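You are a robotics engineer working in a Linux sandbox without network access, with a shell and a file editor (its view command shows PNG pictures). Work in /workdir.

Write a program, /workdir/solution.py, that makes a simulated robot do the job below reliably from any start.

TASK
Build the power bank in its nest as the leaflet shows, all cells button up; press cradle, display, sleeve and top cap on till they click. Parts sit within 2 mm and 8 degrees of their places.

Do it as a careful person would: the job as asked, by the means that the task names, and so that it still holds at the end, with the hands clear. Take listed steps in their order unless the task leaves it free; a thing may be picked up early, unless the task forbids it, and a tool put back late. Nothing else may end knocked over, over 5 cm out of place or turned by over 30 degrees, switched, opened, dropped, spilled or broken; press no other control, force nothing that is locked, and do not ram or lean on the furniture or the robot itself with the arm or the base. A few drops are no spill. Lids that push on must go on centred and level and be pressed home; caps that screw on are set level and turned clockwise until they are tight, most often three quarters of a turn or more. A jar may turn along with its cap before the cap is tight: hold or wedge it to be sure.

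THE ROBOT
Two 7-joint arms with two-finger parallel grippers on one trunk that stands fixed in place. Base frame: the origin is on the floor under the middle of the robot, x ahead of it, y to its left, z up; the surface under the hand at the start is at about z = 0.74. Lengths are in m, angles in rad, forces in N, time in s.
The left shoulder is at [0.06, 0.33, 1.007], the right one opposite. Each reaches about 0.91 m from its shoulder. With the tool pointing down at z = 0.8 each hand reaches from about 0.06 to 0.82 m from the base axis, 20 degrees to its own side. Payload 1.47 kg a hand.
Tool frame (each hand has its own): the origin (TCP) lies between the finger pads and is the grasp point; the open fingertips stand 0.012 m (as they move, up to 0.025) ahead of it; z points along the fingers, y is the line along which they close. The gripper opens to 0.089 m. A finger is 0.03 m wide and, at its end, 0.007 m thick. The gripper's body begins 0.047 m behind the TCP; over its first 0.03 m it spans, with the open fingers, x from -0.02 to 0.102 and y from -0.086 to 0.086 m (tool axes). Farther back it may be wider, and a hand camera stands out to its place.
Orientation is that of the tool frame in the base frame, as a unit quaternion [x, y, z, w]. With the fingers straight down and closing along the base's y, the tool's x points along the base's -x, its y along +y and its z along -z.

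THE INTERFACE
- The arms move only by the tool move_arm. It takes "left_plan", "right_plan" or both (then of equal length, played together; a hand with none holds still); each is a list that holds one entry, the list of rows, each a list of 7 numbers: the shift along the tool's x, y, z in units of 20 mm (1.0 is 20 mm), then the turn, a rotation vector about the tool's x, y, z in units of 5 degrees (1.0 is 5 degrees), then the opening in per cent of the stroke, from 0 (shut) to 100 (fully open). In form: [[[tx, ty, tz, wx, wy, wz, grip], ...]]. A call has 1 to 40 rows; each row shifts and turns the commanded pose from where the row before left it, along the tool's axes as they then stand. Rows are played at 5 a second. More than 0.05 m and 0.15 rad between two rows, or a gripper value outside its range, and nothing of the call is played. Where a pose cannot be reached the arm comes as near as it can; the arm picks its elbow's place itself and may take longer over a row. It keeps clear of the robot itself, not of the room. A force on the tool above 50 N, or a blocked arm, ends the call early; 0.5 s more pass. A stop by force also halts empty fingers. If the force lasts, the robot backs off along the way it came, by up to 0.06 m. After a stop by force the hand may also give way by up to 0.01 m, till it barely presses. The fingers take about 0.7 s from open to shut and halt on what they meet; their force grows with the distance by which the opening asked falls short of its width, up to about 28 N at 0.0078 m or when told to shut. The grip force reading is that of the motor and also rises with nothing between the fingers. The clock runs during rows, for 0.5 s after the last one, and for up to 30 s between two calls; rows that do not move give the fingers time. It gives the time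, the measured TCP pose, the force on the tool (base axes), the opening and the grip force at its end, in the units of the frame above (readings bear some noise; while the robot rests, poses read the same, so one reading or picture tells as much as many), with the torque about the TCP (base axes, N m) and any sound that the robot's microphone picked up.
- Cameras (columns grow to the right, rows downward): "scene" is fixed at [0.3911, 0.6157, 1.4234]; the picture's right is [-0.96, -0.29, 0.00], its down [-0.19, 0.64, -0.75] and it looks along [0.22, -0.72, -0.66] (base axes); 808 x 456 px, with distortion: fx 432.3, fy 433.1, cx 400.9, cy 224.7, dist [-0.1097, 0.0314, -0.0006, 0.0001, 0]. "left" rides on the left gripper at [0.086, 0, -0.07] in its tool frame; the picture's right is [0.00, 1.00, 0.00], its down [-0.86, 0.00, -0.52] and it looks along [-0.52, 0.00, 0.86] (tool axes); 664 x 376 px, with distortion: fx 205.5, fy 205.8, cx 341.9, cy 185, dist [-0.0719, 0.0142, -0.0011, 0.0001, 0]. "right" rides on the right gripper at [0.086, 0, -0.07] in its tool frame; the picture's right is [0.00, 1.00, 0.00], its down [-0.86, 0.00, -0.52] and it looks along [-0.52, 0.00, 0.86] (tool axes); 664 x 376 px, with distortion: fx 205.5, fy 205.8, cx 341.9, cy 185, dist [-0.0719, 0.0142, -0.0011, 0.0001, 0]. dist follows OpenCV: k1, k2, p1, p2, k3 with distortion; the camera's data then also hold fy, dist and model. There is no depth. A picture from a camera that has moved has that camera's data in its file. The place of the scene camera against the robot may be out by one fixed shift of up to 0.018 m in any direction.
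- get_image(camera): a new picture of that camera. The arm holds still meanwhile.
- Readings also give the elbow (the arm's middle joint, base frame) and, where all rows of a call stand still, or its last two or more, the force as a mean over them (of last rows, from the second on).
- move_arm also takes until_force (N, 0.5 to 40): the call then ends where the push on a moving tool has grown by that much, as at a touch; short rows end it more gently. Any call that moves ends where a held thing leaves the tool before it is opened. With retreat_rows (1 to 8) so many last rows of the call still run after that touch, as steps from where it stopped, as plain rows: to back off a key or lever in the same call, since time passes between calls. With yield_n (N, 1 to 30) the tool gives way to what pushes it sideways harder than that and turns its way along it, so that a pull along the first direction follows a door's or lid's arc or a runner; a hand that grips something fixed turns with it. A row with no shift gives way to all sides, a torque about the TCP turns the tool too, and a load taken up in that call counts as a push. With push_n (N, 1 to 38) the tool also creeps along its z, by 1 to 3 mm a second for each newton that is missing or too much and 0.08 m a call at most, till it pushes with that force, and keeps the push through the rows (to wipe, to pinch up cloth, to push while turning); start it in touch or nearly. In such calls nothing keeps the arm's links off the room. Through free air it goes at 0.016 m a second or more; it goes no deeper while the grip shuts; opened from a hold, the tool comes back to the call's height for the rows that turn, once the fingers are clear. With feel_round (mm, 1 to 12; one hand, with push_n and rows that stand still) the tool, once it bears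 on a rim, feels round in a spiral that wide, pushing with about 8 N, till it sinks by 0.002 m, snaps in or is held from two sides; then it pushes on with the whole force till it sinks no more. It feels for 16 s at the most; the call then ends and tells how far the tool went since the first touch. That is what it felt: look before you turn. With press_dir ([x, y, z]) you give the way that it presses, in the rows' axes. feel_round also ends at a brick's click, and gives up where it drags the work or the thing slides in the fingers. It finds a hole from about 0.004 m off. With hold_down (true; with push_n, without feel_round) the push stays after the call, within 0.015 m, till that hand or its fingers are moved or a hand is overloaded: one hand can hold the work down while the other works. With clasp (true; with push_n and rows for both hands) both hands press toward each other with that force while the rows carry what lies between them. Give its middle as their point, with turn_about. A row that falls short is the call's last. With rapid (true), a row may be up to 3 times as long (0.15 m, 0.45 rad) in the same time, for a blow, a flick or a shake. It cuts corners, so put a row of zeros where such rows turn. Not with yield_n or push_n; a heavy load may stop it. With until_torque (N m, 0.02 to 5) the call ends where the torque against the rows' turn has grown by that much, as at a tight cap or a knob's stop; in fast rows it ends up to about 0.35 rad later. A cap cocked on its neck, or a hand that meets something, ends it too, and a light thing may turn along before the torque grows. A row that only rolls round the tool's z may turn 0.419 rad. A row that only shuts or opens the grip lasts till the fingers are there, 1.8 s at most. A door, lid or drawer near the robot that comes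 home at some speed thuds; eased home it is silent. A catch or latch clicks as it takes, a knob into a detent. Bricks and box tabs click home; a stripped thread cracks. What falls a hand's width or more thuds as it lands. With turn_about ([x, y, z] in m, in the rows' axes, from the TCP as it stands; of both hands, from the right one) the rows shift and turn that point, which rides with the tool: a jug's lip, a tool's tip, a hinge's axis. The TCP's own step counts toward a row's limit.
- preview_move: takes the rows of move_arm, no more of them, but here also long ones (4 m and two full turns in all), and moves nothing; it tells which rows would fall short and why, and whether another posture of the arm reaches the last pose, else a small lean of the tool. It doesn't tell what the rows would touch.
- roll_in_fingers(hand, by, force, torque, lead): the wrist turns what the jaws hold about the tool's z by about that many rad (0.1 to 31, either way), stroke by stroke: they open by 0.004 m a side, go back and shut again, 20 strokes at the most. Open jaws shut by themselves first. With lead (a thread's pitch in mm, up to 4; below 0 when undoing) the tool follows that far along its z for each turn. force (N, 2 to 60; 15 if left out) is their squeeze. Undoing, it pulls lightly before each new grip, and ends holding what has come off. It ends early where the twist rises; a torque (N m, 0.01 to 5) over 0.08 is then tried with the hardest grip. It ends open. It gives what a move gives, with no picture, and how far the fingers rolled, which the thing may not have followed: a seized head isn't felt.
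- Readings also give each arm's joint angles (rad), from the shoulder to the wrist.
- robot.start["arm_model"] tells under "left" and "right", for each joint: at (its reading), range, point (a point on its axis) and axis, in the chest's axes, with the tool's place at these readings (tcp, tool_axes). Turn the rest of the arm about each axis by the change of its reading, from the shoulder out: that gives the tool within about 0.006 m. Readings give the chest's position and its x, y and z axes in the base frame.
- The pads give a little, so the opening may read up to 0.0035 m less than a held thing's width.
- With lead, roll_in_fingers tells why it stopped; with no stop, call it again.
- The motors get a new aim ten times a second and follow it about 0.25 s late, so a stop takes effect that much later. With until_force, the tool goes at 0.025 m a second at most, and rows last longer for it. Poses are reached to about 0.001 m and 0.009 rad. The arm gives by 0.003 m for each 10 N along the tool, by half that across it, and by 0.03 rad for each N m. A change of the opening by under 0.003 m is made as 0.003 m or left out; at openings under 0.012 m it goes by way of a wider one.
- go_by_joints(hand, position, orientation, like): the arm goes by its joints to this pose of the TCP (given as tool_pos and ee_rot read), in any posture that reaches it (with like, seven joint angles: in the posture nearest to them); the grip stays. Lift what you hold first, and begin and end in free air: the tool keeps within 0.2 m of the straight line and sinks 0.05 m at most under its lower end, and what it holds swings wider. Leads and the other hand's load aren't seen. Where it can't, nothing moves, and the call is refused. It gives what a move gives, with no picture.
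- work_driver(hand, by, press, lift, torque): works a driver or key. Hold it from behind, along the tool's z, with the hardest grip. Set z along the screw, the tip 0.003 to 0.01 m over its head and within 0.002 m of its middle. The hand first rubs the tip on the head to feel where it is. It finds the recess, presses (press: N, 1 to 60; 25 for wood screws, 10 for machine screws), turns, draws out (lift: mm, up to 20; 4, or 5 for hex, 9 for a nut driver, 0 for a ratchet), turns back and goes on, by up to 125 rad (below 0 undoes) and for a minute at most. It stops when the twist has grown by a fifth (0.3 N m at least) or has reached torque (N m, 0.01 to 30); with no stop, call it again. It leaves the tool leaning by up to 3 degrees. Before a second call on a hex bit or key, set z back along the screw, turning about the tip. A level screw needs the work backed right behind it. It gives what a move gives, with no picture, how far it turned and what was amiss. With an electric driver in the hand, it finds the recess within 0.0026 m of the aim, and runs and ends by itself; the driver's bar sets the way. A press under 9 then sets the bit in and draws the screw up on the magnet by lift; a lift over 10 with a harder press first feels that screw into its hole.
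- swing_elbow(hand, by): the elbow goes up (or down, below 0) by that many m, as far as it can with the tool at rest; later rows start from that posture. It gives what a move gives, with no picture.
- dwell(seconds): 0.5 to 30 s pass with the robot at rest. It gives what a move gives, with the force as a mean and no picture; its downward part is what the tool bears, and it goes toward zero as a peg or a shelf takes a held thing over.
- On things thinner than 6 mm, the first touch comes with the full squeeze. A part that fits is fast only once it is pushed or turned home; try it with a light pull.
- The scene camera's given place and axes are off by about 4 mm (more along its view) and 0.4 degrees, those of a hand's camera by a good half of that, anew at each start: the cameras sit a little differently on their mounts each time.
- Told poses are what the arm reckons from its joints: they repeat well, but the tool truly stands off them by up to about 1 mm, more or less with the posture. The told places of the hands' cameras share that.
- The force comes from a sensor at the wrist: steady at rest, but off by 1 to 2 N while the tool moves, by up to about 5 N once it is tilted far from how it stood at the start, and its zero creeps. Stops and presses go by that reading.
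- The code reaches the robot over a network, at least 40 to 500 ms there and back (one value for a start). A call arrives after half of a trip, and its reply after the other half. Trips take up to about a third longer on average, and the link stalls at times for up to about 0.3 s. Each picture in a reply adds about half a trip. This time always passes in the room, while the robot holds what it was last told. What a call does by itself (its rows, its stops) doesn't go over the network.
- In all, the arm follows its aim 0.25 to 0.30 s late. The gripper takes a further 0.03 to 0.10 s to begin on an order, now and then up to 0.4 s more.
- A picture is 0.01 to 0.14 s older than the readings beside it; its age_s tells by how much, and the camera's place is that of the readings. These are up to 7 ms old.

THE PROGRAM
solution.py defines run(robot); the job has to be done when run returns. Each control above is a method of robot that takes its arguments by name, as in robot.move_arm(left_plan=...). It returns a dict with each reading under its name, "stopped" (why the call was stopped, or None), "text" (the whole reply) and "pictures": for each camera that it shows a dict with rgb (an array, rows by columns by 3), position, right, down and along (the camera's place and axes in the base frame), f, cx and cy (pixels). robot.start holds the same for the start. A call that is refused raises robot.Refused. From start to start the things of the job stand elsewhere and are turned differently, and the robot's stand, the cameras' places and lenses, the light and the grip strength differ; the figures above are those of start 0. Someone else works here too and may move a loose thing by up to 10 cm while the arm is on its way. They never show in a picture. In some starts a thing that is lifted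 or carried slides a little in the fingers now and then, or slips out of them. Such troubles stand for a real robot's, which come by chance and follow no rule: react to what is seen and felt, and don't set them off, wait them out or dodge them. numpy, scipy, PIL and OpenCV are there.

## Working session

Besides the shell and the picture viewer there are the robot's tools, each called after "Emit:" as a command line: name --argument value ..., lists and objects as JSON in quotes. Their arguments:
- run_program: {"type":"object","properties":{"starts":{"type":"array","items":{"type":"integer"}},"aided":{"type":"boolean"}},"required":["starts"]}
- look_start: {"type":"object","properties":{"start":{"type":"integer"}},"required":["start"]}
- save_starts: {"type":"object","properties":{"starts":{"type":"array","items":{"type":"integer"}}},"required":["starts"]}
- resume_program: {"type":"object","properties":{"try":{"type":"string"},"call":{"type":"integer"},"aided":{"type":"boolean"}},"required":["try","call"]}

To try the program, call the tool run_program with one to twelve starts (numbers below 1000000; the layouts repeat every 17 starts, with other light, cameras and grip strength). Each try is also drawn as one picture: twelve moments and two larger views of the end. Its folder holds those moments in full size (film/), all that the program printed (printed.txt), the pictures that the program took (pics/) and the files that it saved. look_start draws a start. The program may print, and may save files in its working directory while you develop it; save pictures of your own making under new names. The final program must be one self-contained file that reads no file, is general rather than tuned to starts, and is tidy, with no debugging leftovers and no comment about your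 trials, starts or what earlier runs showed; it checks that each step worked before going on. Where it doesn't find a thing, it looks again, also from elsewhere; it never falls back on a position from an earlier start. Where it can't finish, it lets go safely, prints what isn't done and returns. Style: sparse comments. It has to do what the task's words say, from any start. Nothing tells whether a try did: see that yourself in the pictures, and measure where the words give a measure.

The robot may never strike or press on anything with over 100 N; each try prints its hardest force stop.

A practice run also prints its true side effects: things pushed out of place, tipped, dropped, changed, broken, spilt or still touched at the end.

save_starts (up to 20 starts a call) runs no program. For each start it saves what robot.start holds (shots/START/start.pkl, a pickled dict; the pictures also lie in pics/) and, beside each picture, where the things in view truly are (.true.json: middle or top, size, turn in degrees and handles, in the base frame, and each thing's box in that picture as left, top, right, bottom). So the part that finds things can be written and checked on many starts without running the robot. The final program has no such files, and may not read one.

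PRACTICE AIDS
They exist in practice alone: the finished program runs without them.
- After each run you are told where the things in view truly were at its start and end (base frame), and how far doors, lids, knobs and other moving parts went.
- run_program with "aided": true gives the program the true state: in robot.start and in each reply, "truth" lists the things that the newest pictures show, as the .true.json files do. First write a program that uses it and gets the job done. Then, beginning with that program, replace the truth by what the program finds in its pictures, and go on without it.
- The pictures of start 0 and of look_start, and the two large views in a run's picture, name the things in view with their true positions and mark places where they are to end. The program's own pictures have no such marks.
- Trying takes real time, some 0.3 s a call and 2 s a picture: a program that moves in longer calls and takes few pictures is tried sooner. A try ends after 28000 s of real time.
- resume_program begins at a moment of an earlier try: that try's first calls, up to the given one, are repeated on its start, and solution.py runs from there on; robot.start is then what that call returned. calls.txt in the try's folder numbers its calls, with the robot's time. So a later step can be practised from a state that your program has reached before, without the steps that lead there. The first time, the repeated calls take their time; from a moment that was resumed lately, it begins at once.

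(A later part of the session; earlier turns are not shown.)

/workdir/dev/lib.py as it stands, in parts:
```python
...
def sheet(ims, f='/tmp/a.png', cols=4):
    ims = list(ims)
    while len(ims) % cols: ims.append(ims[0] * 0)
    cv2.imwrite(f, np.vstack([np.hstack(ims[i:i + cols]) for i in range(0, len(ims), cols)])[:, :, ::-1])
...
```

```bash
cd /workdir && ls && ls src dev runs && wc -l src/* dev/*.py && cat src/a_core.py src/b_mesh.py
```

```text
dev
pics
runs
shots
solution.py
src
start0
dev:
__pycache__
an1.py
an2.py
an3.py
an4.py
an5.py
arm0.py
base0.py
geo.py
hdr.py
last.sh
leaf.py
lib.py
param_parts.py
rec.py

runs:
002_start1
003_start2
004_start2
005_start2
006_start0
006_start1
006_start2
006_start3
006_start4
006_start5
006_start6
006_start7
006_start8

src:
a_core.py
b_mesh.py
c_parts.py
d_vision.py
e_arm.py
   78 src/a_core.py
   80 src/b_mesh.py
   82 src/c_parts.py
  228 src/d_vision.py
  127 src/e_arm.py
   15 dev/an1.py
   16 dev/an2.py
   34 dev/an3.py
    6 dev/an4.py
   30 dev/an5.py
   36 dev/arm0.py
   59 dev/base0.py
   18 dev/geo.py
    4 dev/hdr.py
   18 dev/leaf.py
   83 dev/lib.py
   82 dev/param_parts.py
   20 dev/rec.py
 1016 total
"""Builds the power bank in its nest: plate, cradle, cells, spacer, bars, board, display, button, sleeve, cap."""
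import itertools

import cv2
import numpy as np
from scipy.spatial.transform import Rotation

MM = 1e-3
UP = np.array([0.0, 0.0, 1.0])
STROKE = 0.0888


class Trouble(Exception):
    """A step did not work out."""


# ---------------------------------------------------------------- geometry

def unit(v):
    return np.asarray(v, float) / np.linalg.norm(v)


def norm(v):
    return float(np.linalg.norm(v))


def pose(p=(0, 0, 0), R=None):
    T = np.eye(4)
    T[:3, 3] = p
    if R is not None:
        T[:3, :3] = R
    return T


def shift(x=0.0, y=0.0, z=0.0):
    return pose((x, y, z))


def spin(axis, degrees):
    return pose(R=Rotation.from_euler(axis, degrees, degrees=True).as_matrix())


def twist(v):
    return pose(v[:3], Rotation.from_rotvec(v[3:]).as_matrix())


def inv(T):
    return pose(-T[:3, :3].T @ T[:3, 3], T[:3, :3].T)


def apply(T, points):
    return np.asarray(points, float) @ T[:3, :3].T + T[:3, 3]


def rotvec(T):
    return Rotation.from_matrix(T[:3, :3]).as_rotvec()


def yaw_of(T):
    return np.degrees(np.arctan2(T[1, 0], T[0, 0]))


def tilt_of(T):
    return np.degrees(np.arccos(np.clip(T[2, 2], -1, 1)))


def wrap(degrees, period=360.0):
    return (degrees + period / 2) % period - period / 2


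def downward(p, yaw=0.0, pitch=0.0):
    """Tool pose with the fingers down; pitch swings them away from the camera's side."""
    return pose(p) @ spin('z', yaw) @ spin('y', 180 - pitch)


def tip_ahead(opening):
    """How far the fingertips stand ahead of the TCP."""
    return np.sqrt(0.055 ** 2 - (0.0355 - (STROKE - opening) / 2) ** 2) - 0.031


# ---------------------------------------------------------------- shapes
# A face is (four corners in mm, anticlockwise from outside, name of its shade).

def flat(x0, x1, y0, y1, z, shade):
    (x0, x1), (y0, y1) = sorted((x0, x1)), sorted((y0, y1))
    return [([(x0, y0, z), (x1, y0, z), (x1, y1, z), (x0, y1, z)], shade)]


def walls(outline, z0, z1, shade, facets=4):
    faces = []
    for a, b in zip(outline, outline[1:] + outline[:1]):
        facing = int(np.round(np.arctan2(b[1] - a[1], b[0] - a[0]) / (2 * np.pi) * facets + 1e-3)) % facets
        faces.append(([(*a, z0), (*b, z0), (*b, z1), (*a, z1)], f'{shade}:{facing}'))
    return faces


def lid(outline, z, shade):
    n = len(outline)
    return [([(*outline[k], z) for k in (i, i + 1, n - 2 - i, n - 1 - i)], shade) for i in range(n // 2 - 1)]


def band(outer, inner, z, shade):
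    return [([(*outer[i - 1], z), (*outer[i], z), (*inner[i], z), (*inner[i - 1], z)], shade)
            for i in range(len(outer))]


def oblong(x, y, half_x, half_y):
    return [(x - half_x, y - half_y), (x + half_x, y - half_y), (x + half_x, y + half_y), (x - half_x, y + half_y)]


def circle(x, y, radius, n=16):
    radius = radius * (1 + (np.pi / n) ** 2 / 3)
    return [(x + radius * np.cos(a), y + radius * np.sin(a)) for a in np.arange(n) * 2 * np.pi / n]


def prism(outline, z0, z1, shade, side=None, facets=4):
    return (lid(outline, z1, shade) + walls(outline, z0, z1, side or shade, facets)
            + lid(outline[::-1], z0, (side or shade) + ':under'))


def block(x0, x1, y0, y1, z0, z1, shade, side=None):
    return prism(oblong((x0 + x1) / 2, (y0 + y1) / 2, abs(x1 - x0) / 2, abs(y1 - y0) / 2), z0, z1, shade, side)


def pierced(half_x, half_y, holes, z, shade):
    """A level face with oblong holes (x, y, half_x, half_y)."""
    cuts = sorted({-half_x, half_x, *(round(h[0] + s * h[2], 3) for h in holes for s in (-1, 1))})
    faces = []
    for x0, x1 in zip(cuts, cuts[1:]):
        ends = sorted([-half_y, half_y] + [h[1] + s * h[3] for h in holes for s in (-1, 1)
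                                           if abs((x0 + x1) / 2 - h[0]) < h[2]])
        for y0, y1 in zip(ends[::2], ends[1::2]):
            faces += flat(x0, x1, y0, y1, z, shade)
    return faces


def grille(half_x, half_y, holes, z0, z1, shade, inner, side=None, x=0.0):
    faces = pierced(half_x, half_y, holes, z1, shade)
    faces += [(corners[::-1], name) for corners, name in pierced(half_x, half_y, holes, z0, shade + ':under')]
    faces += walls(oblong(0, 0, half_x, half_y), z0, z1, side or shade)
    for hole in holes:
        faces += walls(oblong(*hole)[::-1], z0, z1, inner)
    return moved(faces, x=x)


def moved(faces, x=0.0, y=0.0, z=0.0):
    return [(np.add(corners, (x, y, z)), shade) for corners, shade in faces]


class Shape:
    def __init__(self, faces):
        self.faces = faces
        self.shades = sorted({shade for _, shade in faces})
        self.quads = np.array([corners for corners, _ in faces], float) * MM
        self.group = np.array([self.shades.index(shade) for _, shade in faces])
        self.low, self.high = self.quads.min((0, 1)), self.quads.max((0, 1))
        self.middle = (self.low + self.high) / 2
        self.corners = np.array(list(itertools.product(*zip(self.low, self.high))))
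```

```bash
cd /workdir && cat src/c_parts.py src/d_vision.py
```

```text
PIXEL_ORIGIN = -0.5
PITCH = 20.5
def sites(pitch=PITCH):
    return [((i - 1.5) * pitch, (j - 0.5) * pitch) for i in range(4) for j in range(2)]

def plate_faces(L=40.0, W=19.33, t=1.8, r=4.35, h=3.2, hx=20.5, hr=1.7, pitch=20.5):
    faces = prism(oblong(0, 0, L, W), 0, t, 'plate')
    for x, y in sites(pitch):
        faces += prism(circle(x, y, r), t, h, 'pad', facets=1)
    for x in (-hx, hx):
        faces += lid(circle(x, 0, hr, 10), t + 0.02, 'eye')
    return faces

def cradle_faces(L=41.62, W=21.06, p=9.56, H=27.8, pitch=20.5):
    return grille(L, W, [(x, y, p, p) for x, y in sites(pitch)], 0, H, 'cradle', 'pocket')

def spacer_faces(L=41.48, W=21.16, p=9.69, h1=7.68, h2=10.05, s=5.5, sl=39.86, h3=16.5, H=19.68, bx=39.41, by=18.8, ax=32.74, ay=11.88, px=33.46, py=16.07):
    faces = grille(L, W, [(x, y, p, p) for x, y in sites()], 0, h1, 'rib', 'bay', 'spacer')
    faces += grille(L, W, [(0, y, sl, s) for y in (-PITCH / 2, PITCH / 2)], h1, h2, 'spacer', 'spacer')
    for i, j in itertools.product((-1, 1), repeat=2):
        faces += block(i * bx, i * L, j * ay, j * W, h2, H, 'spacer') + block(i * ax, i * bx, j * by, j * W, h2, H, 'spacer')
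        faces += block(i * px, i * bx, j * py, j * by, h2, h3, 'ledge')
    return faces

def bar_faces(L=39.3, W=5.18, t=1.0, l=6.9, w=1.0, H=7.5):
    return prism(oblong(0, 0, L, W), 0, t, 'bar') + prism(oblong(0, 0, l, w), t, H, 'bar')

def board_faces(L=39.01, W=18.38, t=1.69, ux=-26.18, uy=8.05, ul=7.18, uw=3.42, H=11.49, dx=5.94, dl=12.38, dw=7.4, fw=1.15, fh=3.68, bx=28.73, bl=4.86):
    faces = prism(oblong(0, 0, L, W), 0, t, 'border') + flat(-L + 0.5, L - 0.5, -W + 0.5, W - 0.5, t + 0.02, 'board')
    for y in (-uy, uy):
        faces += prism(oblong(ux, y, ul, uw), t, H, 'port') + lid(oblong(ux, y, ul - 0.5, uw - 0.5), H + 0.02, 'mouth')
    faces += grille(dl + fw, dw + fw, [(0, 0, dl, dw)], t, fh, 'socket', 'socket', x=dx)
    faces += grille(bl + fw, bl + fw, [(0, 0, bl, bl)], t, fh, 'socket', 'socket', x=bx)
    return faces

def display_faces(L=12.0, W=6.9, H=9.8):
    return prism(oblong(0, 0, L, W), 0, H, 'screen', 'case')

def button_faces(r=4.37, H=9.7):
    return prism(circle(0, 0, r), 0, H, 'button', facets=1)

def cell_faces(r=9.25, H=64.2, r1=7.05, r2=4.21, H2=64.8):
    return (prism(circle(0, 0, r, 24), 0, H, 'shoulder', 'wrap', facets=8) + lid(circle(0, 0, r1, 20), H + 0.02, 'ring')
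            + prism(circle(0, 0, r2), H, H2, 'pole', facets=1))

def cap_faces(L=43.55, W=23.37, z0=3.9, z1=11.3, H=12.85, ux=-26.18, uy=7.84, ul=6.47, uw=2.8, dx=6.2, dl=9.88, dw=4.75, bx=29.2, br=3.58):
    holes = [(ux, -uy, ul, uw), (ux, uy, ul, uw), (dx, 0, dl, dw), (bx, 0, br, br)]
    faces = grille(L, W, holes, z1, H, 'cap', 'window') + walls(oblong(0, 0, L, W), z0, z1, 'cap')
    faces += band(circle(bx, 0, br * 1.5), circle(bx, 0, br), H, 'cap') + walls(circle(bx, 0, br)[::-1], z1, H, 'window')
    return faces

def nest_faces(L=62.19, W=42.17, t=2.65, bl=43.88, bw=23.4, H=8.81, cl=50.37, cw=28.68, ch=7.0, ax=30.17, ay=9.85, hx=20.3, hr=1.4, hh=12.15):
    faces = prism(oblong(0, 0, L, W), 0, t, 'nest') + prism(oblong(0, 0, bl, bw), t, H, 'base')
    for i, j in itertools.product((-1, 1), repeat=2):
        faces += block(i * (bl + 0.4), i * cl, j * ay, j * cw, t, ch, 'stop') + block(i * ax, i * (bl + 0.4), j * (bw + 0.4), j * cw, t, ch, 'stop')
    for x in (-hx, hx):
        faces += prism(circle(x, 0, hr, 8), H, hh, 'pin', facets=1)
    return faces

def sleeve_faces(L=43.9, W=23.4, t=1.2, H=82.0):
    return grille(L, W, [(0, 0, L - t, W - t)], 0, H, 'rim', 'lining', 'sleeve')

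def bevelled(x0, x1, half, cut):
    return [(x0, cut - half), (x0 + cut, -half), (x1 - cut, -half), (x1, cut - half), (x1, half - cut), (x1 - cut, half), (x0 + cut, half), (x0, half - cut)]

def finger_faces(w=88.8, gap=0.07, e=0.0, pw=14.77, pt=1.2, pe=0.4, pl=37.7, fw=15.8, ft=7.0, fl=38.0, kw=7.5, kt=14.2, ke=7.8, c=1.6, kc=3.0):
    tip, y = tip_ahead(w * MM) / MM + e, w / 2 + gap
    faces = []
    for side in (-1, 1):
        for outline, y0, y1 in ((bevelled(tip - pl, tip - pe, pw, c), y, y + pt), (bevelled(tip - fl, tip, fw, c), y + pt, y + ft), (bevelled(tip - 48, tip - ke, kw, kc), y + ft, y + kt)):
            faces += prism(outline, *sorted((side * y0, side * y1)), 'finger')
    return [(np.roll(corners, -1, 1), shade) for corners, shade in faces]

def linkage_faces(w=88.8):
    tip, y = tip_ahead(w * MM) / MM, w / 2
    faces = block(-22, 22, -48, 48, -90, -47, 'body')
    for side in (-1, 1):
        outline = [(side * a, b) for a, b in ((y + 4, tip - 38), (y + 1, tip - 46), (13, -76), (50, -76), (y + 42, tip - 64), (y + 17, tip - 38))][::side]
        faces += [(np.roll(corners, 1, 1), shade) for corners, shade in prism(outline, -15, 15.5, 'link')]
    return faces


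# ---------------------------------------------------------------- matching shapes to pictures

FINE = 3  # rendered samples along a pixel's side
VIVID = (2 * np.eye(3) - 1 / 3).astype(np.float32)  # hue counts twice as much as brightness


def blur(image, sigma):
    return cv2.GaussianBlur(image, (0, 0), sigma).reshape(image.shape)


def grow(mask, pixels):
    return cv2.dilate(mask.astype(np.uint8), cv2.getStructuringElement(cv2.MORPH_ELLIPSE, (2 * pixels + 1,) * 2)) > 0


def rasterize(quads, focal, cx, cy, width, height):
    """Index of the nearest quad (or -1) and its inverse depth per pixel; quads are in the camera's frame."""
    normal = np.cross(quads[:, 2] - quads[:, 0], quads[:, 3] - quads[:, 1])
    offset = (normal * quads[:, 0]).sum(1)
    shown = np.flatnonzero((offset < -1e-13) & (quads[:, :, 2].min(1) > 0.01))
    quads, plane = quads[shown], normal[shown] / offset[shown, None]
    u = quads[..., 0] / quads[..., 2] * focal + cx
    v = quads[..., 1] / quads[..., 2] * focal + cy
    top = np.ceil(v.min(1)).clip(0, height).astype(int)
    count = np.ceil(v.max(1)).clip(0, height).astype(int) - top
    face = np.repeat(np.arange(len(shown)), count)
    row = np.arange(count.sum()) + np.repeat(top - np.cumsum(count) + count, count)
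    u0, v0, u1, v1 = u[face], v[face], np.roll(u, 1, 1)[face], np.roll(v, 1, 1)[face]
    cut = (v0 <= row[:, None]) != (v1 <= row[:, None])
    x = u0 + (row[:, None] - v0) * (u1 - u0) / np.where(cut, v1 - v0, 1)
    left = np.ceil(np.where(cut, x, np.inf).min(1).clip(0, width)).astype(int)
    length = (np.ceil(np.where(cut, x, -np.inf).max(1).clip(0, width)).astype(int) - left).clip(0)
    plane = plane[face] * 2.0 ** 30
    slope = (plane[:, 0] / focal).astype(np.int64) << 16
    first = (plane[:, 0] * (left - cx) / focal + plane[:, 1] * (row - cy) / focal + plane[:, 2]).astype(np.int64)
    start = np.cumsum(length) - length
    run = np.arange(length.sum())
    keys = np.repeat((first << 16) + shown[face] + 1 - slope * start, length) + np.repeat(slope, length) * run
    nearest = np.zeros(width * height, np.int64)
    np.maximum.at(nearest, run + np.repeat(row * width + left - start, length), keys)
    nearest = nearest.reshape(height, width)
    return (nearest & 0xFFFF).astype(np.int32) - 1, nearest * np.float32(2.0 ** -46)


class Picture:
    """A hand camera's picture; `frame` is the camera's pose and `hidden` marks the hand itself."""

    def __init__(self, data, frame):
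        self.rgb = np.asarray(data['rgb'], np.float32)
        self.height, self.width = self.rgb.shape[:2]
        self.K = np.array([[data['f'], 0, data['cx']], [0, data.get('fy', data['f']), data['cy']], [0, 0, 1]])
        self.K[:2, 2] += PIXEL_ORIGIN
        self.dist = np.array(data.get('dist', np.zeros(5)), float)
        self.frame = frame
        self.hidden = np.zeros((self.height, self.width), np.uint8)

    def pixels(self, rays):
        depth = np.maximum(rays[..., 2], 1e-6)
        x, y = rays[..., 0] / depth, rays[..., 1] / depth
        k1, k2, p1, p2, k3 = self.dist
        r2 = np.minimum(x * x + y * y, 20)
        gain = 1 + r2 * (k1 + r2 * (k2 + r2 * k3))
        u = (x * gain + 2 * p1 * x * y + p2 * (r2 + 2 * x * x)) * self.K[0, 0] + self.K[0, 2]
        v = (y * gain + 2 * p2 * x * y + p1 * (r2 + 2 * y * y)) * self.K[1, 1] + self.K[1, 2]
        return np.where(r2[..., None] < 20, np.stack([u, v], -1), -9).astype(np.float32)

    def project(self, points):
        return self.pixels(apply(inv(self.frame), points))

    def rays(self, pixels):
        plain = cv2.undistortPointsIter(np.array(pixels, float).reshape(-1, 1, 2), self.K, self.dist,
                                        None, None, (3, 30, 1e-6)).reshape(-1, 2)
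        return np.c_[plain, np.ones(len(plain))] @ self.frame[:3, :3].T

    def sample(self, pixels, image=None):
        """Colours at these pixels, and which of them show the room."""
        colours = cv2.remap(self.rgb if image is None else image, pixels, None, cv2.INTER_CUBIC,
                            borderMode=cv2.BORDER_REPLICATE)
        return colours, cv2.remap(self.hidden, pixels, None, cv2.INTER_NEAREST, borderValue=1) == 0


class Window:
    """An undistorted cut-out of a picture around a shape."""

    def __init__(self, picture, shape, T, zoom=1.0, margin=10, cover=None):
        corners = apply(inv(picture.frame) @ T, shape.corners)
        ahead = unit(corners.mean(0))
        across = unit(np.cross([0.12, 1, 0], ahead))
        self.turn = pose(R=np.array([across, np.cross(ahead, across), ahead]).T)
        self.picture = picture
        self.focal = picture.K[0, 0] * zoom / max(ahead[2], 0.6)
        corners = corners @ self.turn[:3, :3]
        spots = (corners[:, :2] / np.maximum(corners[:, 2:], 0.01)).clip(-1.2, 1.2) * self.focal
        self.cx, self.cy = margin - spots.min(0)
        self.width, self.height = (np.ptp(spots, axis=0) + 2 * margin + 1).astype(int)
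        x, y = np.meshgrid(np.arange(self.width) - self.cx, np.arange(self.height) - self.cy)
        rays = np.dstack([x, y, np.full(x.shape, self.focal)]) @ self.turn[:3, :3].T
        source = picture.rgb if zoom >= 1 else blur(picture.rgb, 0.55 * np.sqrt(zoom ** -2 - 1))
        self.image, self.valid = picture.sample(picture.pixels(rays), source)
        self.cover = np.zeros((0, 4, 3)) if cover is None else cover

    def to_camera(self):
        return inv(self.picture.frame @ self.turn)

    def render(self, shape, T):
        """Shade of each fine sample (then background, then cover) and its inverse depth."""
        view = self.to_camera()
        quads = np.concatenate([apply(view @ T, shape.quads), apply(view, self.cover)])
        index, near = rasterize(quads, self.focal * FINE, (self.cx + 0.5) * FINE - 0.5, (self.cy + 0.5) * FINE - 0.5,
                                self.width * FINE, self.height * FINE)
        n = len(shape.shades)
        return np.r_[shape.group, np.full(len(self.cover), n + 1), n].astype(np.int32)[index], near

    def coverage(self, shade, n):
        cell = (np.arange(self.height * FINE) // FINE)[:, None] * self.width + np.arange(self.width * FINE) // FINE
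        share = np.bincount((cell * n + shade).ravel(), minlength=self.width * self.height * n)
        return share.reshape(self.height, self.width, n).astype(np.float32) / FINE ** 2

    def sensitivity(self, shade, near, paint, M):
        """Change of the rendered colours with each of the six motions of the shape at M."""
        size = self.width * self.height
        change = np.zeros((6, 3, size), np.float32)
        for axis, (dy, dx) in enumerate(((0, 1), (1, 0))):
            y, x = np.nonzero(shade[:shade.shape[0] - dy, :shade.shape[1] - dx] != shade[dy:, dx:])
            keep = np.maximum(shade[y, x], shade[y + dy, x + dx]) < len(paint)
            y, x = y[keep], x[keep]
            row, column = y // FINE, x // FINE
            jump = (paint[shade[y, x], row, column] - paint[shade[y + dy, x + dx], row, column]) / FINE
            close = np.maximum(near[y, x], near[y + dy, x + dx])
            ray = np.c_[(x / FINE - self.cx) / self.focal, (y / FINE - self.cy) / self.focal, np.ones(len(x))]
            pull = (np.eye(3)[axis] - np.outer(ray[:, axis], UP)) * (self.focal * close)[:, None] @ M[:3, :3]
            flow = np.c_[pull, np.cross(apply(inv(M), ray / close[:, None]), pull)]
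            for i, c in itertools.product(range(6), range(3)):
                change[i, c] += np.bincount(row * self.width + column, flow[:, i] * jump[:, c], size)
        return np.ascontiguousarray(change.reshape(18, self.height, self.width).transpose(1, 2, 0))

    def compare(self, shape, T, sheen=True):
        """Paints the shape at T in the colours that suit best; tells how well that fits and how to move it."""
        n = len(shape.shades)
        shade, near = self.render(shape, T)
        share = self.coverage(shade, n + 2)
        body = share[..., :n].sum(2) > 0.5
        clear = self.valid & ~grow(share[..., n + 1] > 0, 2)
        used = clear & grow(body, 5)
        area = share[clear][:, :n].sum(0)
        if (body & clear).sum() < 10:
            return None
        image = self.image @ VIVID
        present = np.flatnonzero(share[..., :n].any((0, 1)))
        soft = blur(np.ascontiguousarray(share[..., np.r_[present, n]]), 0.6)
        paint = np.zeros((n + 1, self.height, self.width, 3), np.float32)
        around = (clear & ~grow(body, 2)).astype(np.float32)[..., None] + 1e-4
        paint[n] = blur(image * around, 2.0) / blur(around, 2.0)
        goal = image - soft[..., -1:] * paint[n]
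        for k in np.flatnonzero(area[present] > 150) if sheen else ():
            inside = clear & ~grow(share[..., present[k]] < 0.99, 1)
            if inside.sum() > 60:
                gate = inside.astype(np.float32)[..., None]
                paint[present[k]] = blur((image - image[inside].mean(0)) * gate, 4.0) / (blur(gate, 4.0) + 0.02)
                goal -= soft[..., k:k + 1] * paint[present[k]]
        gate = used.astype(np.float32)[..., None]
        balance = 0.85 * blur(gate, 0.6) / (blur(gate, 2.5) + 1e-4)

        def edges(layers):
            layers = layers * gate
            return (blur(layers, 0.6) - balance * blur(layers, 2.5))[used]

        basis, goal = edges(soft[..., :-1]), edges(goal)
        weight, misfit = np.ones((len(goal), 1), np.float32), np.zeros(used.shape, np.float32)
        for _ in range(2):
            gram = basis.T @ (basis * weight) + 0.002 * np.eye(len(present))
            tints = np.linalg.solve(gram, basis.T @ (goal * weight) + 0.002 * image[body & clear].mean(0))
            residual = goal - basis @ tints.astype(np.float32)
            misfit[used] = (residual ** 2).sum(1)
            local = blur(misfit, 2.0)[used]
            weight = (1 / (1 + local / (6 * np.median(local) + 18)))[:, None].astype(np.float32)
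        paint[present] += tints[:, None, None].astype(np.float32)
        change = edges(blur(self.sensitivity(shade, near, paint, self.to_camera() @ T), 0.6)).reshape(-1, 6, 3)
        gram = basis.T @ (basis * weight) + 0.002 * np.eye(len(present))
        hessian, gradient = np.zeros((6, 6)), np.zeros(6)
        for c in range(3):
            part = change[..., c] - basis @ np.linalg.solve(gram, basis.T @ (change[..., c] * weight))
            hessian += part.T @ (part * weight)
            gradient += (part * weight).T @ residual[:, c]
        variance = 4 * (weight * residual ** 2).sum() / weight.sum() + 4
        colours = np.zeros((n, 3))
        colours[present] = tints @ np.linalg.inv(VIVID)
        plain = (edges(image - image[used].mean(0)) ** 2).sum(1)
        return dict(colours=colours, area=area, hessian=hessian / variance, gradient=gradient / variance,
                    left=np.sqrt(misfit[used] + 4).sum(), whole=np.sqrt(plain + 4).sum())


class Match:
    """A shape's pose in some pictures, with the share of their edges that it explains."""

    def __init__(self, shape, T, results):
        self.shape, self.T, self.results = shape, T, results
        self.score = 1 - sum(r['left'] for r in results) / sum(r['whole'] for r in results) if results else 0.0
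        self.area = sum(r['area'].sum() for r in results)

    def colour(self, *shades):
        picked = np.array([name in shades or name.split(':')[0] + ':' in shades for name in self.shape.shades])
        area = sum(r['area'][picked].sum() for r in self.results)
        return sum(r['area'][picked] @ r['colours'][picked] for r in self.results) / area if area > 1 else None


def fit(shape, T, pictures, leeway, zooms=(0.5, 1.0), cover=None, rounds=8):
    """Moves the shape from T until it matches the pictures; leeway is in mm and degrees along its own axes."""
    spread = np.maximum(leeway, 1e-4) * np.repeat([MM, np.pi / 180], 3)
    stiffness, start, results = np.diag(spread ** -2.0), T, []
    reach = norm(shape.high - shape.low) / 2
    for zoom in zooms:
        windows = [Window(picture, shape, T, zoom, cover=cover) for picture in pictures]
        before = np.zeros(6)
        for _ in range(rounds):
            results = [r for r in (window.compare(shape, T, zoom >= 1) for window in windows) if r]
            if not results:
                break
            away = inv(start) @ T
            hessian = sum(r['hessian'] for r in results) + stiffness
            step = np.linalg.solve(hessian, sum(r['gradient'] for r in results)
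                                   - stiffness @ np.r_[away[:3, 3], rotvec(away)])
            same_way = step @ hessian @ before > 0.5 * np.sqrt((step @ hessian @ step) * (before @ hessian @ before))
            T, before = T @ twist(step * (1.8 if same_way else 1.0)), step
            if norm(step[:3]) + reach * norm(step[3:]) < 0.04 * MM / zoom ** 3:
                break
    return Match(shape, T, results)
```

```bash
cd /workdir && cat src/e_arm.py; cat dev/hdr.py dev/rec.py dev/lib.py; sed -n '/^def run/,$p' solution.py
```

```text
# ---------------------------------------------------------------- one arm

CAMERA = shift(0.086, 0, -0.07) @ spin('y', -31.13) @ spin('z', 90)


class Chain:
    """An arm's kinematics, solved with the elbow straight above the line from shoulder to wrist."""

    def __init__(self, start, hand):
        model = start['arm_model'][hand]
        chest = pose(start['chest position'], np.array(start['chest axes']).T)
        self.zero, self.limits = np.array(model['at']), np.array(model['range'])
        self.points = apply(chest, model['point'])
        self.axes = np.array([unit(chest[:3, :3] @ axis) for axis in model['axis']])
        self.tool = chest @ pose(model['tcp'], np.array(model['tool_axes']).T)
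        self.shoulder = self.points[0]

    def forward(self, joints):
        turns = Rotation.from_rotvec(self.axes * (joints - self.zero)[:, None]).as_matrix()
        T, points, axes = np.eye(4), [], []
        for turn, point, axis in zip(turns, self.points, self.axes):
            points.append(T[:3, :3] @ point + T[:3, 3])
            axes.append(T[:3, :3] @ axis)
            T = T @ pose(point - turn @ point, turn)
        return T @ self.tool, np.array(points), np.array(axes)

    def solve(self, T):
        """Joint angles for this tool pose, or None if it is not comfortably in reach."""
        wrist = T[:3, 3] - 0.247 * T[:3, 2] - self.shoulder
        if not 0.2 < norm(wrist) < 0.725:
            return None
        joints = np.array([np.arctan2(wrist[1], wrist[0]) * np.sign(self.axes[0, 2]), 0.2, 0, 1.9, 0, 1.1, 0])
        now, _, axes = self.forward(joints)
        joints[6] = np.radians(yaw_of(inv(now) @ T)) * np.sign(axes[6] @ now[:3, 2])
        free = [0, 1, 3, 4, 5, 6]
        for _ in range(30):
            now, points, axes = self.forward(joints)
            error = np.r_[T[:3, 3] - now[:3, 3], 0.3 * rotvec(T @ inv(now))]
            if norm(error) < 2e-4:
                joints[6] = wrap(joints[6], 2 * np.pi)
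                inside = (joints > self.limits[:, 0] + 0.2).all() and (joints < self.limits[:, 1] - 0.2).all()
                easy = norm(points[5] - self.shoulder) < 0.640 and abs(joints[4]) < 2.2 and joints[5] > 0.15
                return joints if inside and easy else None
            jacobian = np.vstack([np.cross(axes, now[:3, 3] - points).T, 0.3 * axes.T])[:, free]
            step = jacobian.T @ np.linalg.solve(jacobian @ jacobian.T + 5e-5 * np.eye(6), error)
            joints[free] += step * min(1, 0.5 / np.abs(step).max())
        return None


class Arm:
    def __init__(self, robot, hand):
        self.robot, self.hand = robot, hand
        self.side = 1 if hand == 'left' else -1
        self.chain = Chain(robot.start, hand)
        self.mount = CAMERA.copy()
        self.clicks = 0
        self.read(robot.start)
        self.aim, self.jaws = self.T.copy(), self.opening

    def read(self, reply):
        hand = self.hand
        self.T = pose(reply[hand + '_tool_pos'], Rotation.from_quat(reply[hand + '_ee_rot']).as_matrix())
        self.joints = np.array(reply[hand + '_joint angles'])
        self.force = np.array(reply[hand + '_contact_force'])
        self.opening = reply[hand + '_opening']
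        self.stopped, self.text = reply['stopped'] or '', reply['text']
        self.clicks += self.text.count('click')

    def play(self, poses, jaws=None, **options):
        """One call of move_arm through these poses; keeps track of the pose that the robot aims at."""
        self.jaws = self.jaws if jaws is None else float(np.clip(jaws, 0, STROKE))
        steps = [inv(a) @ b for a, b in zip([self.aim] + poses, poses)]
        rows = [[*(s[:3, 3] / 0.02).tolist(), *(rotvec(s) / np.radians(5)).tolist(), 100 * self.jaws / STROKE]
                for s in steps]
        self.read(self.robot.move_arm(**{self.hand + '_plan': [rows]}, **options))
        way, self.aim = poses[-1][:3, 3] - self.aim[:3, 3], poses[-1].copy()
        lag = inv(self.aim) @ self.T
        if "row's line" in self.stopped and norm(way) > 1e-5 and norm(rotvec(lag)) < 0.02:
            self.aim[:3, 3] += unit(way) * (unit(way) @ (self.T[:3, 3] - self.aim[:3, 3]))
        elif self.stopped or 'push_n' in options or norm(lag[:3, 3]) > 4 * MM or norm(rotvec(lag)) > 0.03:
            self.aim = self.T.copy()

    def line(self, T, stride=0.03, swing=0.12, start=None):
        start = self.aim if start is None else start
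        way, turn = T[:3, 3] - start[:3, 3], rotvec(inv(start) @ T)
        n = max(1, int(np.ceil(max(norm(way) / stride, norm(turn) / swing))))
        return [pose(way * i / n) @ start @ twist(np.r_[0, 0, 0, turn * i / n]) for i in range(1, n + 1)]

    def move(self, T, jaws=None, stride=0.03, rest=0, **options):
        poses = self.line(T, stride) + [T] * rest
        for i in range(0, len(poses), 40):
            self.play(poses[i:i + 40], jaws, **options)
            if self.stopped:
                break
        return not self.stopped

    def grip(self, jaws):
        self.play([self.aim] * 2, jaws)

    def raise_elbow(self):
        """Swings a drifting elbow back over the arm, away from the wall at the robot's side."""
        joints = self.chain.solve(self.T)
        if joints is None:
            joints = self.joints * [1, 1, 0, 1, 0, 1, 1] + [self.joints[2], 0, 0, 0, 0, 0, 0]
        self.by_joints(self.aim, joints)

    def by_joints(self, T, joints):
        try:
            self.read(self.robot.go_by_joints(hand=self.hand, position=T[:3, 3].tolist(), like=joints.tolist(),
                                              orientation=Rotation.from_matrix(T[:3, :3]).as_quat().tolist()))
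        except self.robot.Refused:
            return False
        self.aim = T.copy() if norm(T[:3, 3] - self.T[:3, 3]) < 2 * MM and not self.stopped else self.T.copy()
        return not self.stopped

    def look(self):
        data = self.robot.get_image(camera=self.hand)['pictures'][self.hand]
        return self.picture(data)

    def picture(self, data):
        axes = Rotation.from_matrix(np.array([data['right'], data['down'], data['along']]).T).as_matrix()
        tool = pose(self.T[:3, 3], axes @ CAMERA[:3, :3].T)
        picture = Picture(data, tool @ self.mount)
        picture.tool, picture.opening = tool, self.opening
        return picture

import sys; sys.path.insert(0, '/workdir/dev')
from rec import Rec
np.set_printoptions(precision=4, suppress=True, linewidth=200)
import pickle, numpy as np
class Rec:
    """dev wrapper: logs every call and reply (without pixels)"""
    def __init__(s, robot):
        s._r = robot; s.start = robot.start; s.Refused = robot.Refused; s.n = 0
        s.f = open('log.pkl', 'wb'); s._log('start', {}, robot.start)
    def _log(s, name, kw, r):
        d = {k: v for k, v in r.items() if k != 'pictures'}
        d['pictures'] = {c: {k: v for k, v in p.items() if k != 'rgb'} for c, p in r.get('pictures', {}).items()}
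        pickle.dump((s.n, name, kw, d), s.f); s.f.flush()
    def __getattr__(s, name):
        def f(**kw):
            r = getattr(s._r, name)(**kw); s.n += 1; s._log(name, kw, r); return r
        return f
def read(d):
    out = []
    with open(d + '/log.pkl', 'rb') as f:
        while True:
            try: out.append(pickle.load(f))
            except EOFError: return out
import glob, json, sys, time, pickle, os
os.environ.setdefault('OPENBLAS_NUM_THREADS', '1')
for _f in sorted(glob.glob('/workdir/src/*.py')): exec(compile(open(_f).read(), _f, 'exec'))
np.set_printoptions(precision=3, suppress=True, linewidth=220)
cv2.setNumThreads(1)
from rec import read
def told(p):
    U, _, Vt = np.linalg.svd(np.array([p['right'], p['down'], p['along']]).T)
    return pose(p['position'], U @ Vt)
def rundir(n): return glob.glob('/workdir/runs/%03d_*' % n)[0]
def shots(n):
    """[(call, hand, data, tool pose, reply)] of a logged run"""
    d = rundir(n); L = read(d); fs = [f for f in sorted(glob.glob(d + '/pics/*.png'), key=lambda f: int(os.path.basename(f).split('_')[0]))]
    k = sum(1 for x in L if x[1] == 'get_image'); fs = fs[len(fs) - k:]
    out = []; last = L[0][3]
    for c, name, kw, r in L:
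        if 'left_tool_pos' in r: last = r
        if name == 'get_image':
            h = kw['camera']; p = dict(r['pictures'][h]); p['file'] = fs[len(out)]; p['rgb'] = cv2.imread(p['file'])[:, :, ::-1]
            out.append((c, h, p, pose(last[h + '_tool_pos'], Rotation.from_quat(last[h + '_ee_rot']).as_matrix()) if h != 'scene' else None, last))
    return out
def six(T): return np.r_[T[:3, 3] * 1e3, np.degrees(rotvec(T))].round(2)
def overlay(pic, shape, T, size=390, gamma=0.7, margin=6, lines=True):
    w = Window(pic, shape, T, 1.0, margin); z = size / max(w.width, w.height)
    w = Window(pic, shape, T, z, int(margin * z))
    im = (255 * (w.image.clip(0, 255) / 255) ** gamma).astype(np.uint8)
    idx, _ = rasterize(apply(w.to_camera() @ T, shape.quads), w.focal, w.cx - .5, w.cy - .5, w.width, w.height)
    g = np.r_[shape.group, -1][idx]; e = np.zeros(g.shape, bool); e[:, :-1] |= g[:, 1:] != g[:, :-1]; e[:-1] |= g[1:] != g[:-1]
    if lines: im[e] = 0.4 * im[e] + 0.6 * np.array([255, 0, 255])
    out = np.zeros((size, size, 3), np.uint8); im = im[:size, :size]; out[:im.shape[0], :im.shape[1]] = im
    return out
def sheet(ims, f='/tmp/a.png', cols=4):
    ims = list(ims)
    while len(ims) % cols: ims.append(ims[0] * 0)
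    cv2.imwrite(f, np.vstack([np.hstack(ims[i:i + cols]) for i in range(0, len(ims), cols)])[:, :, ::-1])
def tune(fn, obs, names, iters=6, leeway=(3, 3, 3, 3, 3, 3), fixed={}):
    """fit the dimensions of fn jointly with one pose per picture"""
    import inspect
    P = {k: v.default for k, v in inspect.signature(fn).parameters.items()}; P.update(fixed)
    obs = [[p, T, T] for p, T in obs]
    for it in range(iters):
        sh = Shape(fn(**P)); n = len(sh.shades)
        alts = [[Shape(fn(**{**P, k: P[k] + s * 0.2})) for s in (-1, 1)] for k in names]
        H = np.eye(len(names)) * 3.0; g = np.zeros(len(names)); sc = []
        for o in obs:
            m = fit(sh, o[1], [o[0]], leeway, zooms=(0.5, 1.0) if it == 0 else (1.0,)); o[1] = T = m.T; sc.append(m.score)
            w = Window(o[0], sh, T); r = w.compare(sh, T, False)
            share = w.coverage(w.render(sh, T)[0], n + 2); body = share[..., :n].sum(2) > .5
            around = (w.valid & ~grow(body, 2)).astype(np.float32)[..., None] + 1e-4
            ground = blur(w.image * around, 2.) / blur(around, 2.); used = w.valid & grow(body, 5); gate = used[..., None].astype(np.float32)
            def res(s, T):
                a = blur(w.coverage(w.render(s, T)[0], n + 2), .6); d = (w.image - a[..., :n] @ r['colours'] - a[..., n:n + 1] * ground) * gate
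                return (blur(d, .6) - .85 * blur(d, 2.5))[used].ravel()
            r0 = res(sh, T); wt = 1 / (1 + r0 ** 2 / (9 * np.median(r0 ** 2) + 30))
            J = [(res(b, T) - res(a, T)) / 0.4 for a, b in alts]
            for i in range(6):
                d = np.eye(6)[i] * (0.2e-3 if i < 3 else np.radians(.4))
                J.append((res(sh, T @ twist(d)) - res(sh, T @ twist(-d))) / (0.4 if i < 3 else .8))
            J = np.array(J).T; v = 4 * (wt * r0 ** 2).mean(); A = J.T @ (J * wt[:, None]) / v; b = J.T @ (wt * r0) / v; k = len(names)
            Ai = np.linalg.inv(A[k:, k:] + np.diag(1 / np.maximum(leeway, 1e-4) ** 2))
            H += A[:k, :k] - A[:k, k:] @ Ai @ A[k:, :k]; g += b[:k] - A[:k, k:] @ Ai @ b[k:]
        d = (-1.3 * np.linalg.solve(H, g)).clip(-.7, .7)
        for k, x in zip(names, d): P[k] = round(float(P[k] + x), 3)
    print(fn.__name__, 'score', np.round(sc, 2), 'last step', np.abs(d).max().round(2), '\n  ', ', '.join('%s=%.2f(%.2f)' % (k, P[k], s) for k, s in zip(names, np.sqrt(np.diag(np.linalg.inv(H))))))
    return Shape(fn(**P)), obs
def zoomed(im, size=390, gm=.6):
    z = size / max(im.shape[:2]); im = (255 * (cv2.resize(np.ascontiguousarray(im).astype(np.uint8), None, fx=z, fy=z, interpolation=cv2.INTER_CUBIC) / 255.) ** gm).astype(np.uint8)[:size, :size]
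    o = np.zeros((size, size, 3), np.uint8); o[:im.shape[0], :im.shape[1]] = im; return o
if os.path.exists('/tmp/a.png'): os.remove('/tmp/a.png')
U6 = np.repeat([1e-3, np.pi / 180], 3)
X2 = dict(left=[0.236, -0.692, 2.3, 0.188, -0.111, 0.045], right=[1.715, 0.838, -0.55, -0.089, -0.002, 0.055])
def mount0():
    a = np.radians(31.13); return pose(R=np.array([[0, 1, 0], [-np.cos(a), 0, -np.sin(a)], [-np.sin(a), 0, np.cos(a)]]).T)
def calpic(s, X=X2):
    """picture of start 2 with calibrated frame; .tool = refined tool pose"""
    C = told(s[2]); tool = pose(s[3][:3, 3], C[:3, :3] @ mount0()[:3, :3].T)
    p = Picture(s[2], tool @ mount0() @ twist(np.array(X[s[1]]) * U6) @ shift(0, -.0373, -.1043)); p.tool = tool; p.w = s[4][s[1] + '_opening']
    return p
def hide(p, faces, px=3):
    q = apply(inv(p.frame) @ p.tool, Shape(faces).quads)
    idx, _ = rasterize(q, 205.5, 450, 250, 900, 500)
    v, u = np.mgrid[:p.height, :p.width]; r = (p.rays(np.dstack([u, v])) @ p.frame[:3, :3]).reshape(p.height, p.width, 3)
    p.hidden = grow(cv2.remap((idx >= 0).astype(np.uint8), (r[..., :2] * 205.5 + [450, 250]).astype(np.float32), None, cv2.INTER_NEAREST), px).astype(np.uint8); return p
def run(robot):
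    robot = Rec(robot)
    L, R = Arm(robot, 'left'), Arm(robot, 'right')
    def go(a, T):
        q = a.chain.solve(T)
        if q is None or not a.by_joints(T, q): print('fail', a.hand, T[:3, 3], q, a.stopped)
    def park(a): go(a, downward([0.33, 0.33 * a.side, 1.0], 100 * a.side))
    plate = [t for t in robot.start['truth'] if t['name'] == 'contact plate'][0]['centre']
    nest = np.array(plate) + [0.075, -0.13, 0]
    park(R)
    for a in (L, R):
        for x, y in ((0.43, 0.32), (0.66, 0.32), (0.66, 0.11), (0.43, 0.11)):
            go(a, downward([x, y * a.side, 0.93], 180)); a.grip(STROKE); a.look()
        for yaw, z, w in ((90, 0.93, 0.06), (270, 0.93, 0.04), (270, 0.85, 0.06), (90, 0.85, STROKE)):
            go(a, downward([nest[0], nest[1], z], yaw * a.side) @ shift(-0.03)); a.grip(w); a.look()
        park(a)
```

View /workdir/start0/pics/000_scene.png

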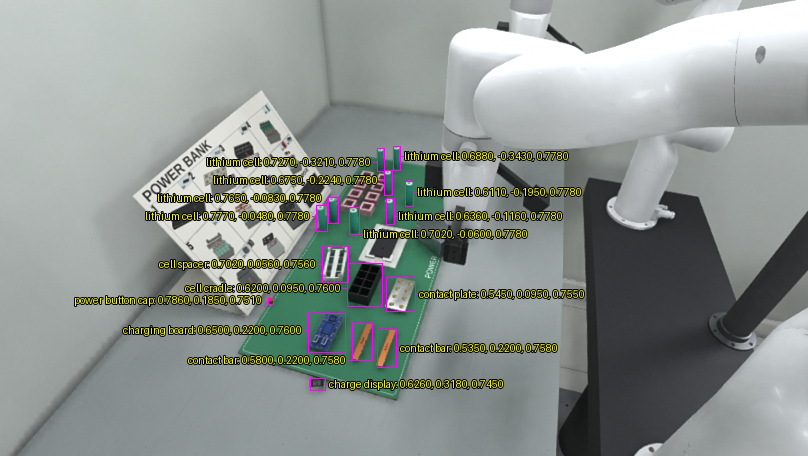

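```bash
cd /workdir && ls runs/006_start0 runs/006_start0/pics; cat > /tmp/v.py <<'E'
import sys; sys.path.insert(0,'/workdir/dev')
from lib import *
fs=sorted(glob.glob('/workdir/runs/006_start0/pics/*.png'), key=lambda f:int(os.path.basename(f).split('_')[0]))
print([os.path.basename(f) for f in fs])
ims=[cv2.imread(f)[:,:,::-1] for f in fs[3:]]
sheet([ims[i] for i in (0,1,2,3,8,9,10,11)],cols=2)
E
python3 /tmp/v.py
```

```text
runs/006_start0:
calls.txt
film
film.png
log.pkl
pics
printed.txt
solution.py

runs/006_start0/pics:
000_left.json
000_left.png
000_right.json
000_right.png
000_scene.json
000_scene.png
005_left.json
005_left.png
009_left.json
009_left.png
012_left.json
012_left.png
016_left.json
016_left.png
020_left.json
020_left.png
024_left.json
024_left.png
028_left.json
028_left.png
032_left.json
032_left.png
037_right.json
037_right.png
041_right.json
041_right.png
044_right.json
044_right.png
048_right.json
048_right.png
052_right.json
052_right.png
056_right.json
056_right.png
059_right.json
059_right.png
063_right.json
063_right.png
['000_scene.png', '000_left.png', '000_right.png', '005_left.png', '009_left.png', '012_left.png', '016_left.png', '020_left.png', '024_left.png', '028_left.png', '032_left.png', '037_right.png', '041_right.png', '044_right.png', '048_right.png', '052_right.png', '056_right.png', '059_right.png', '063_right.png']
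```

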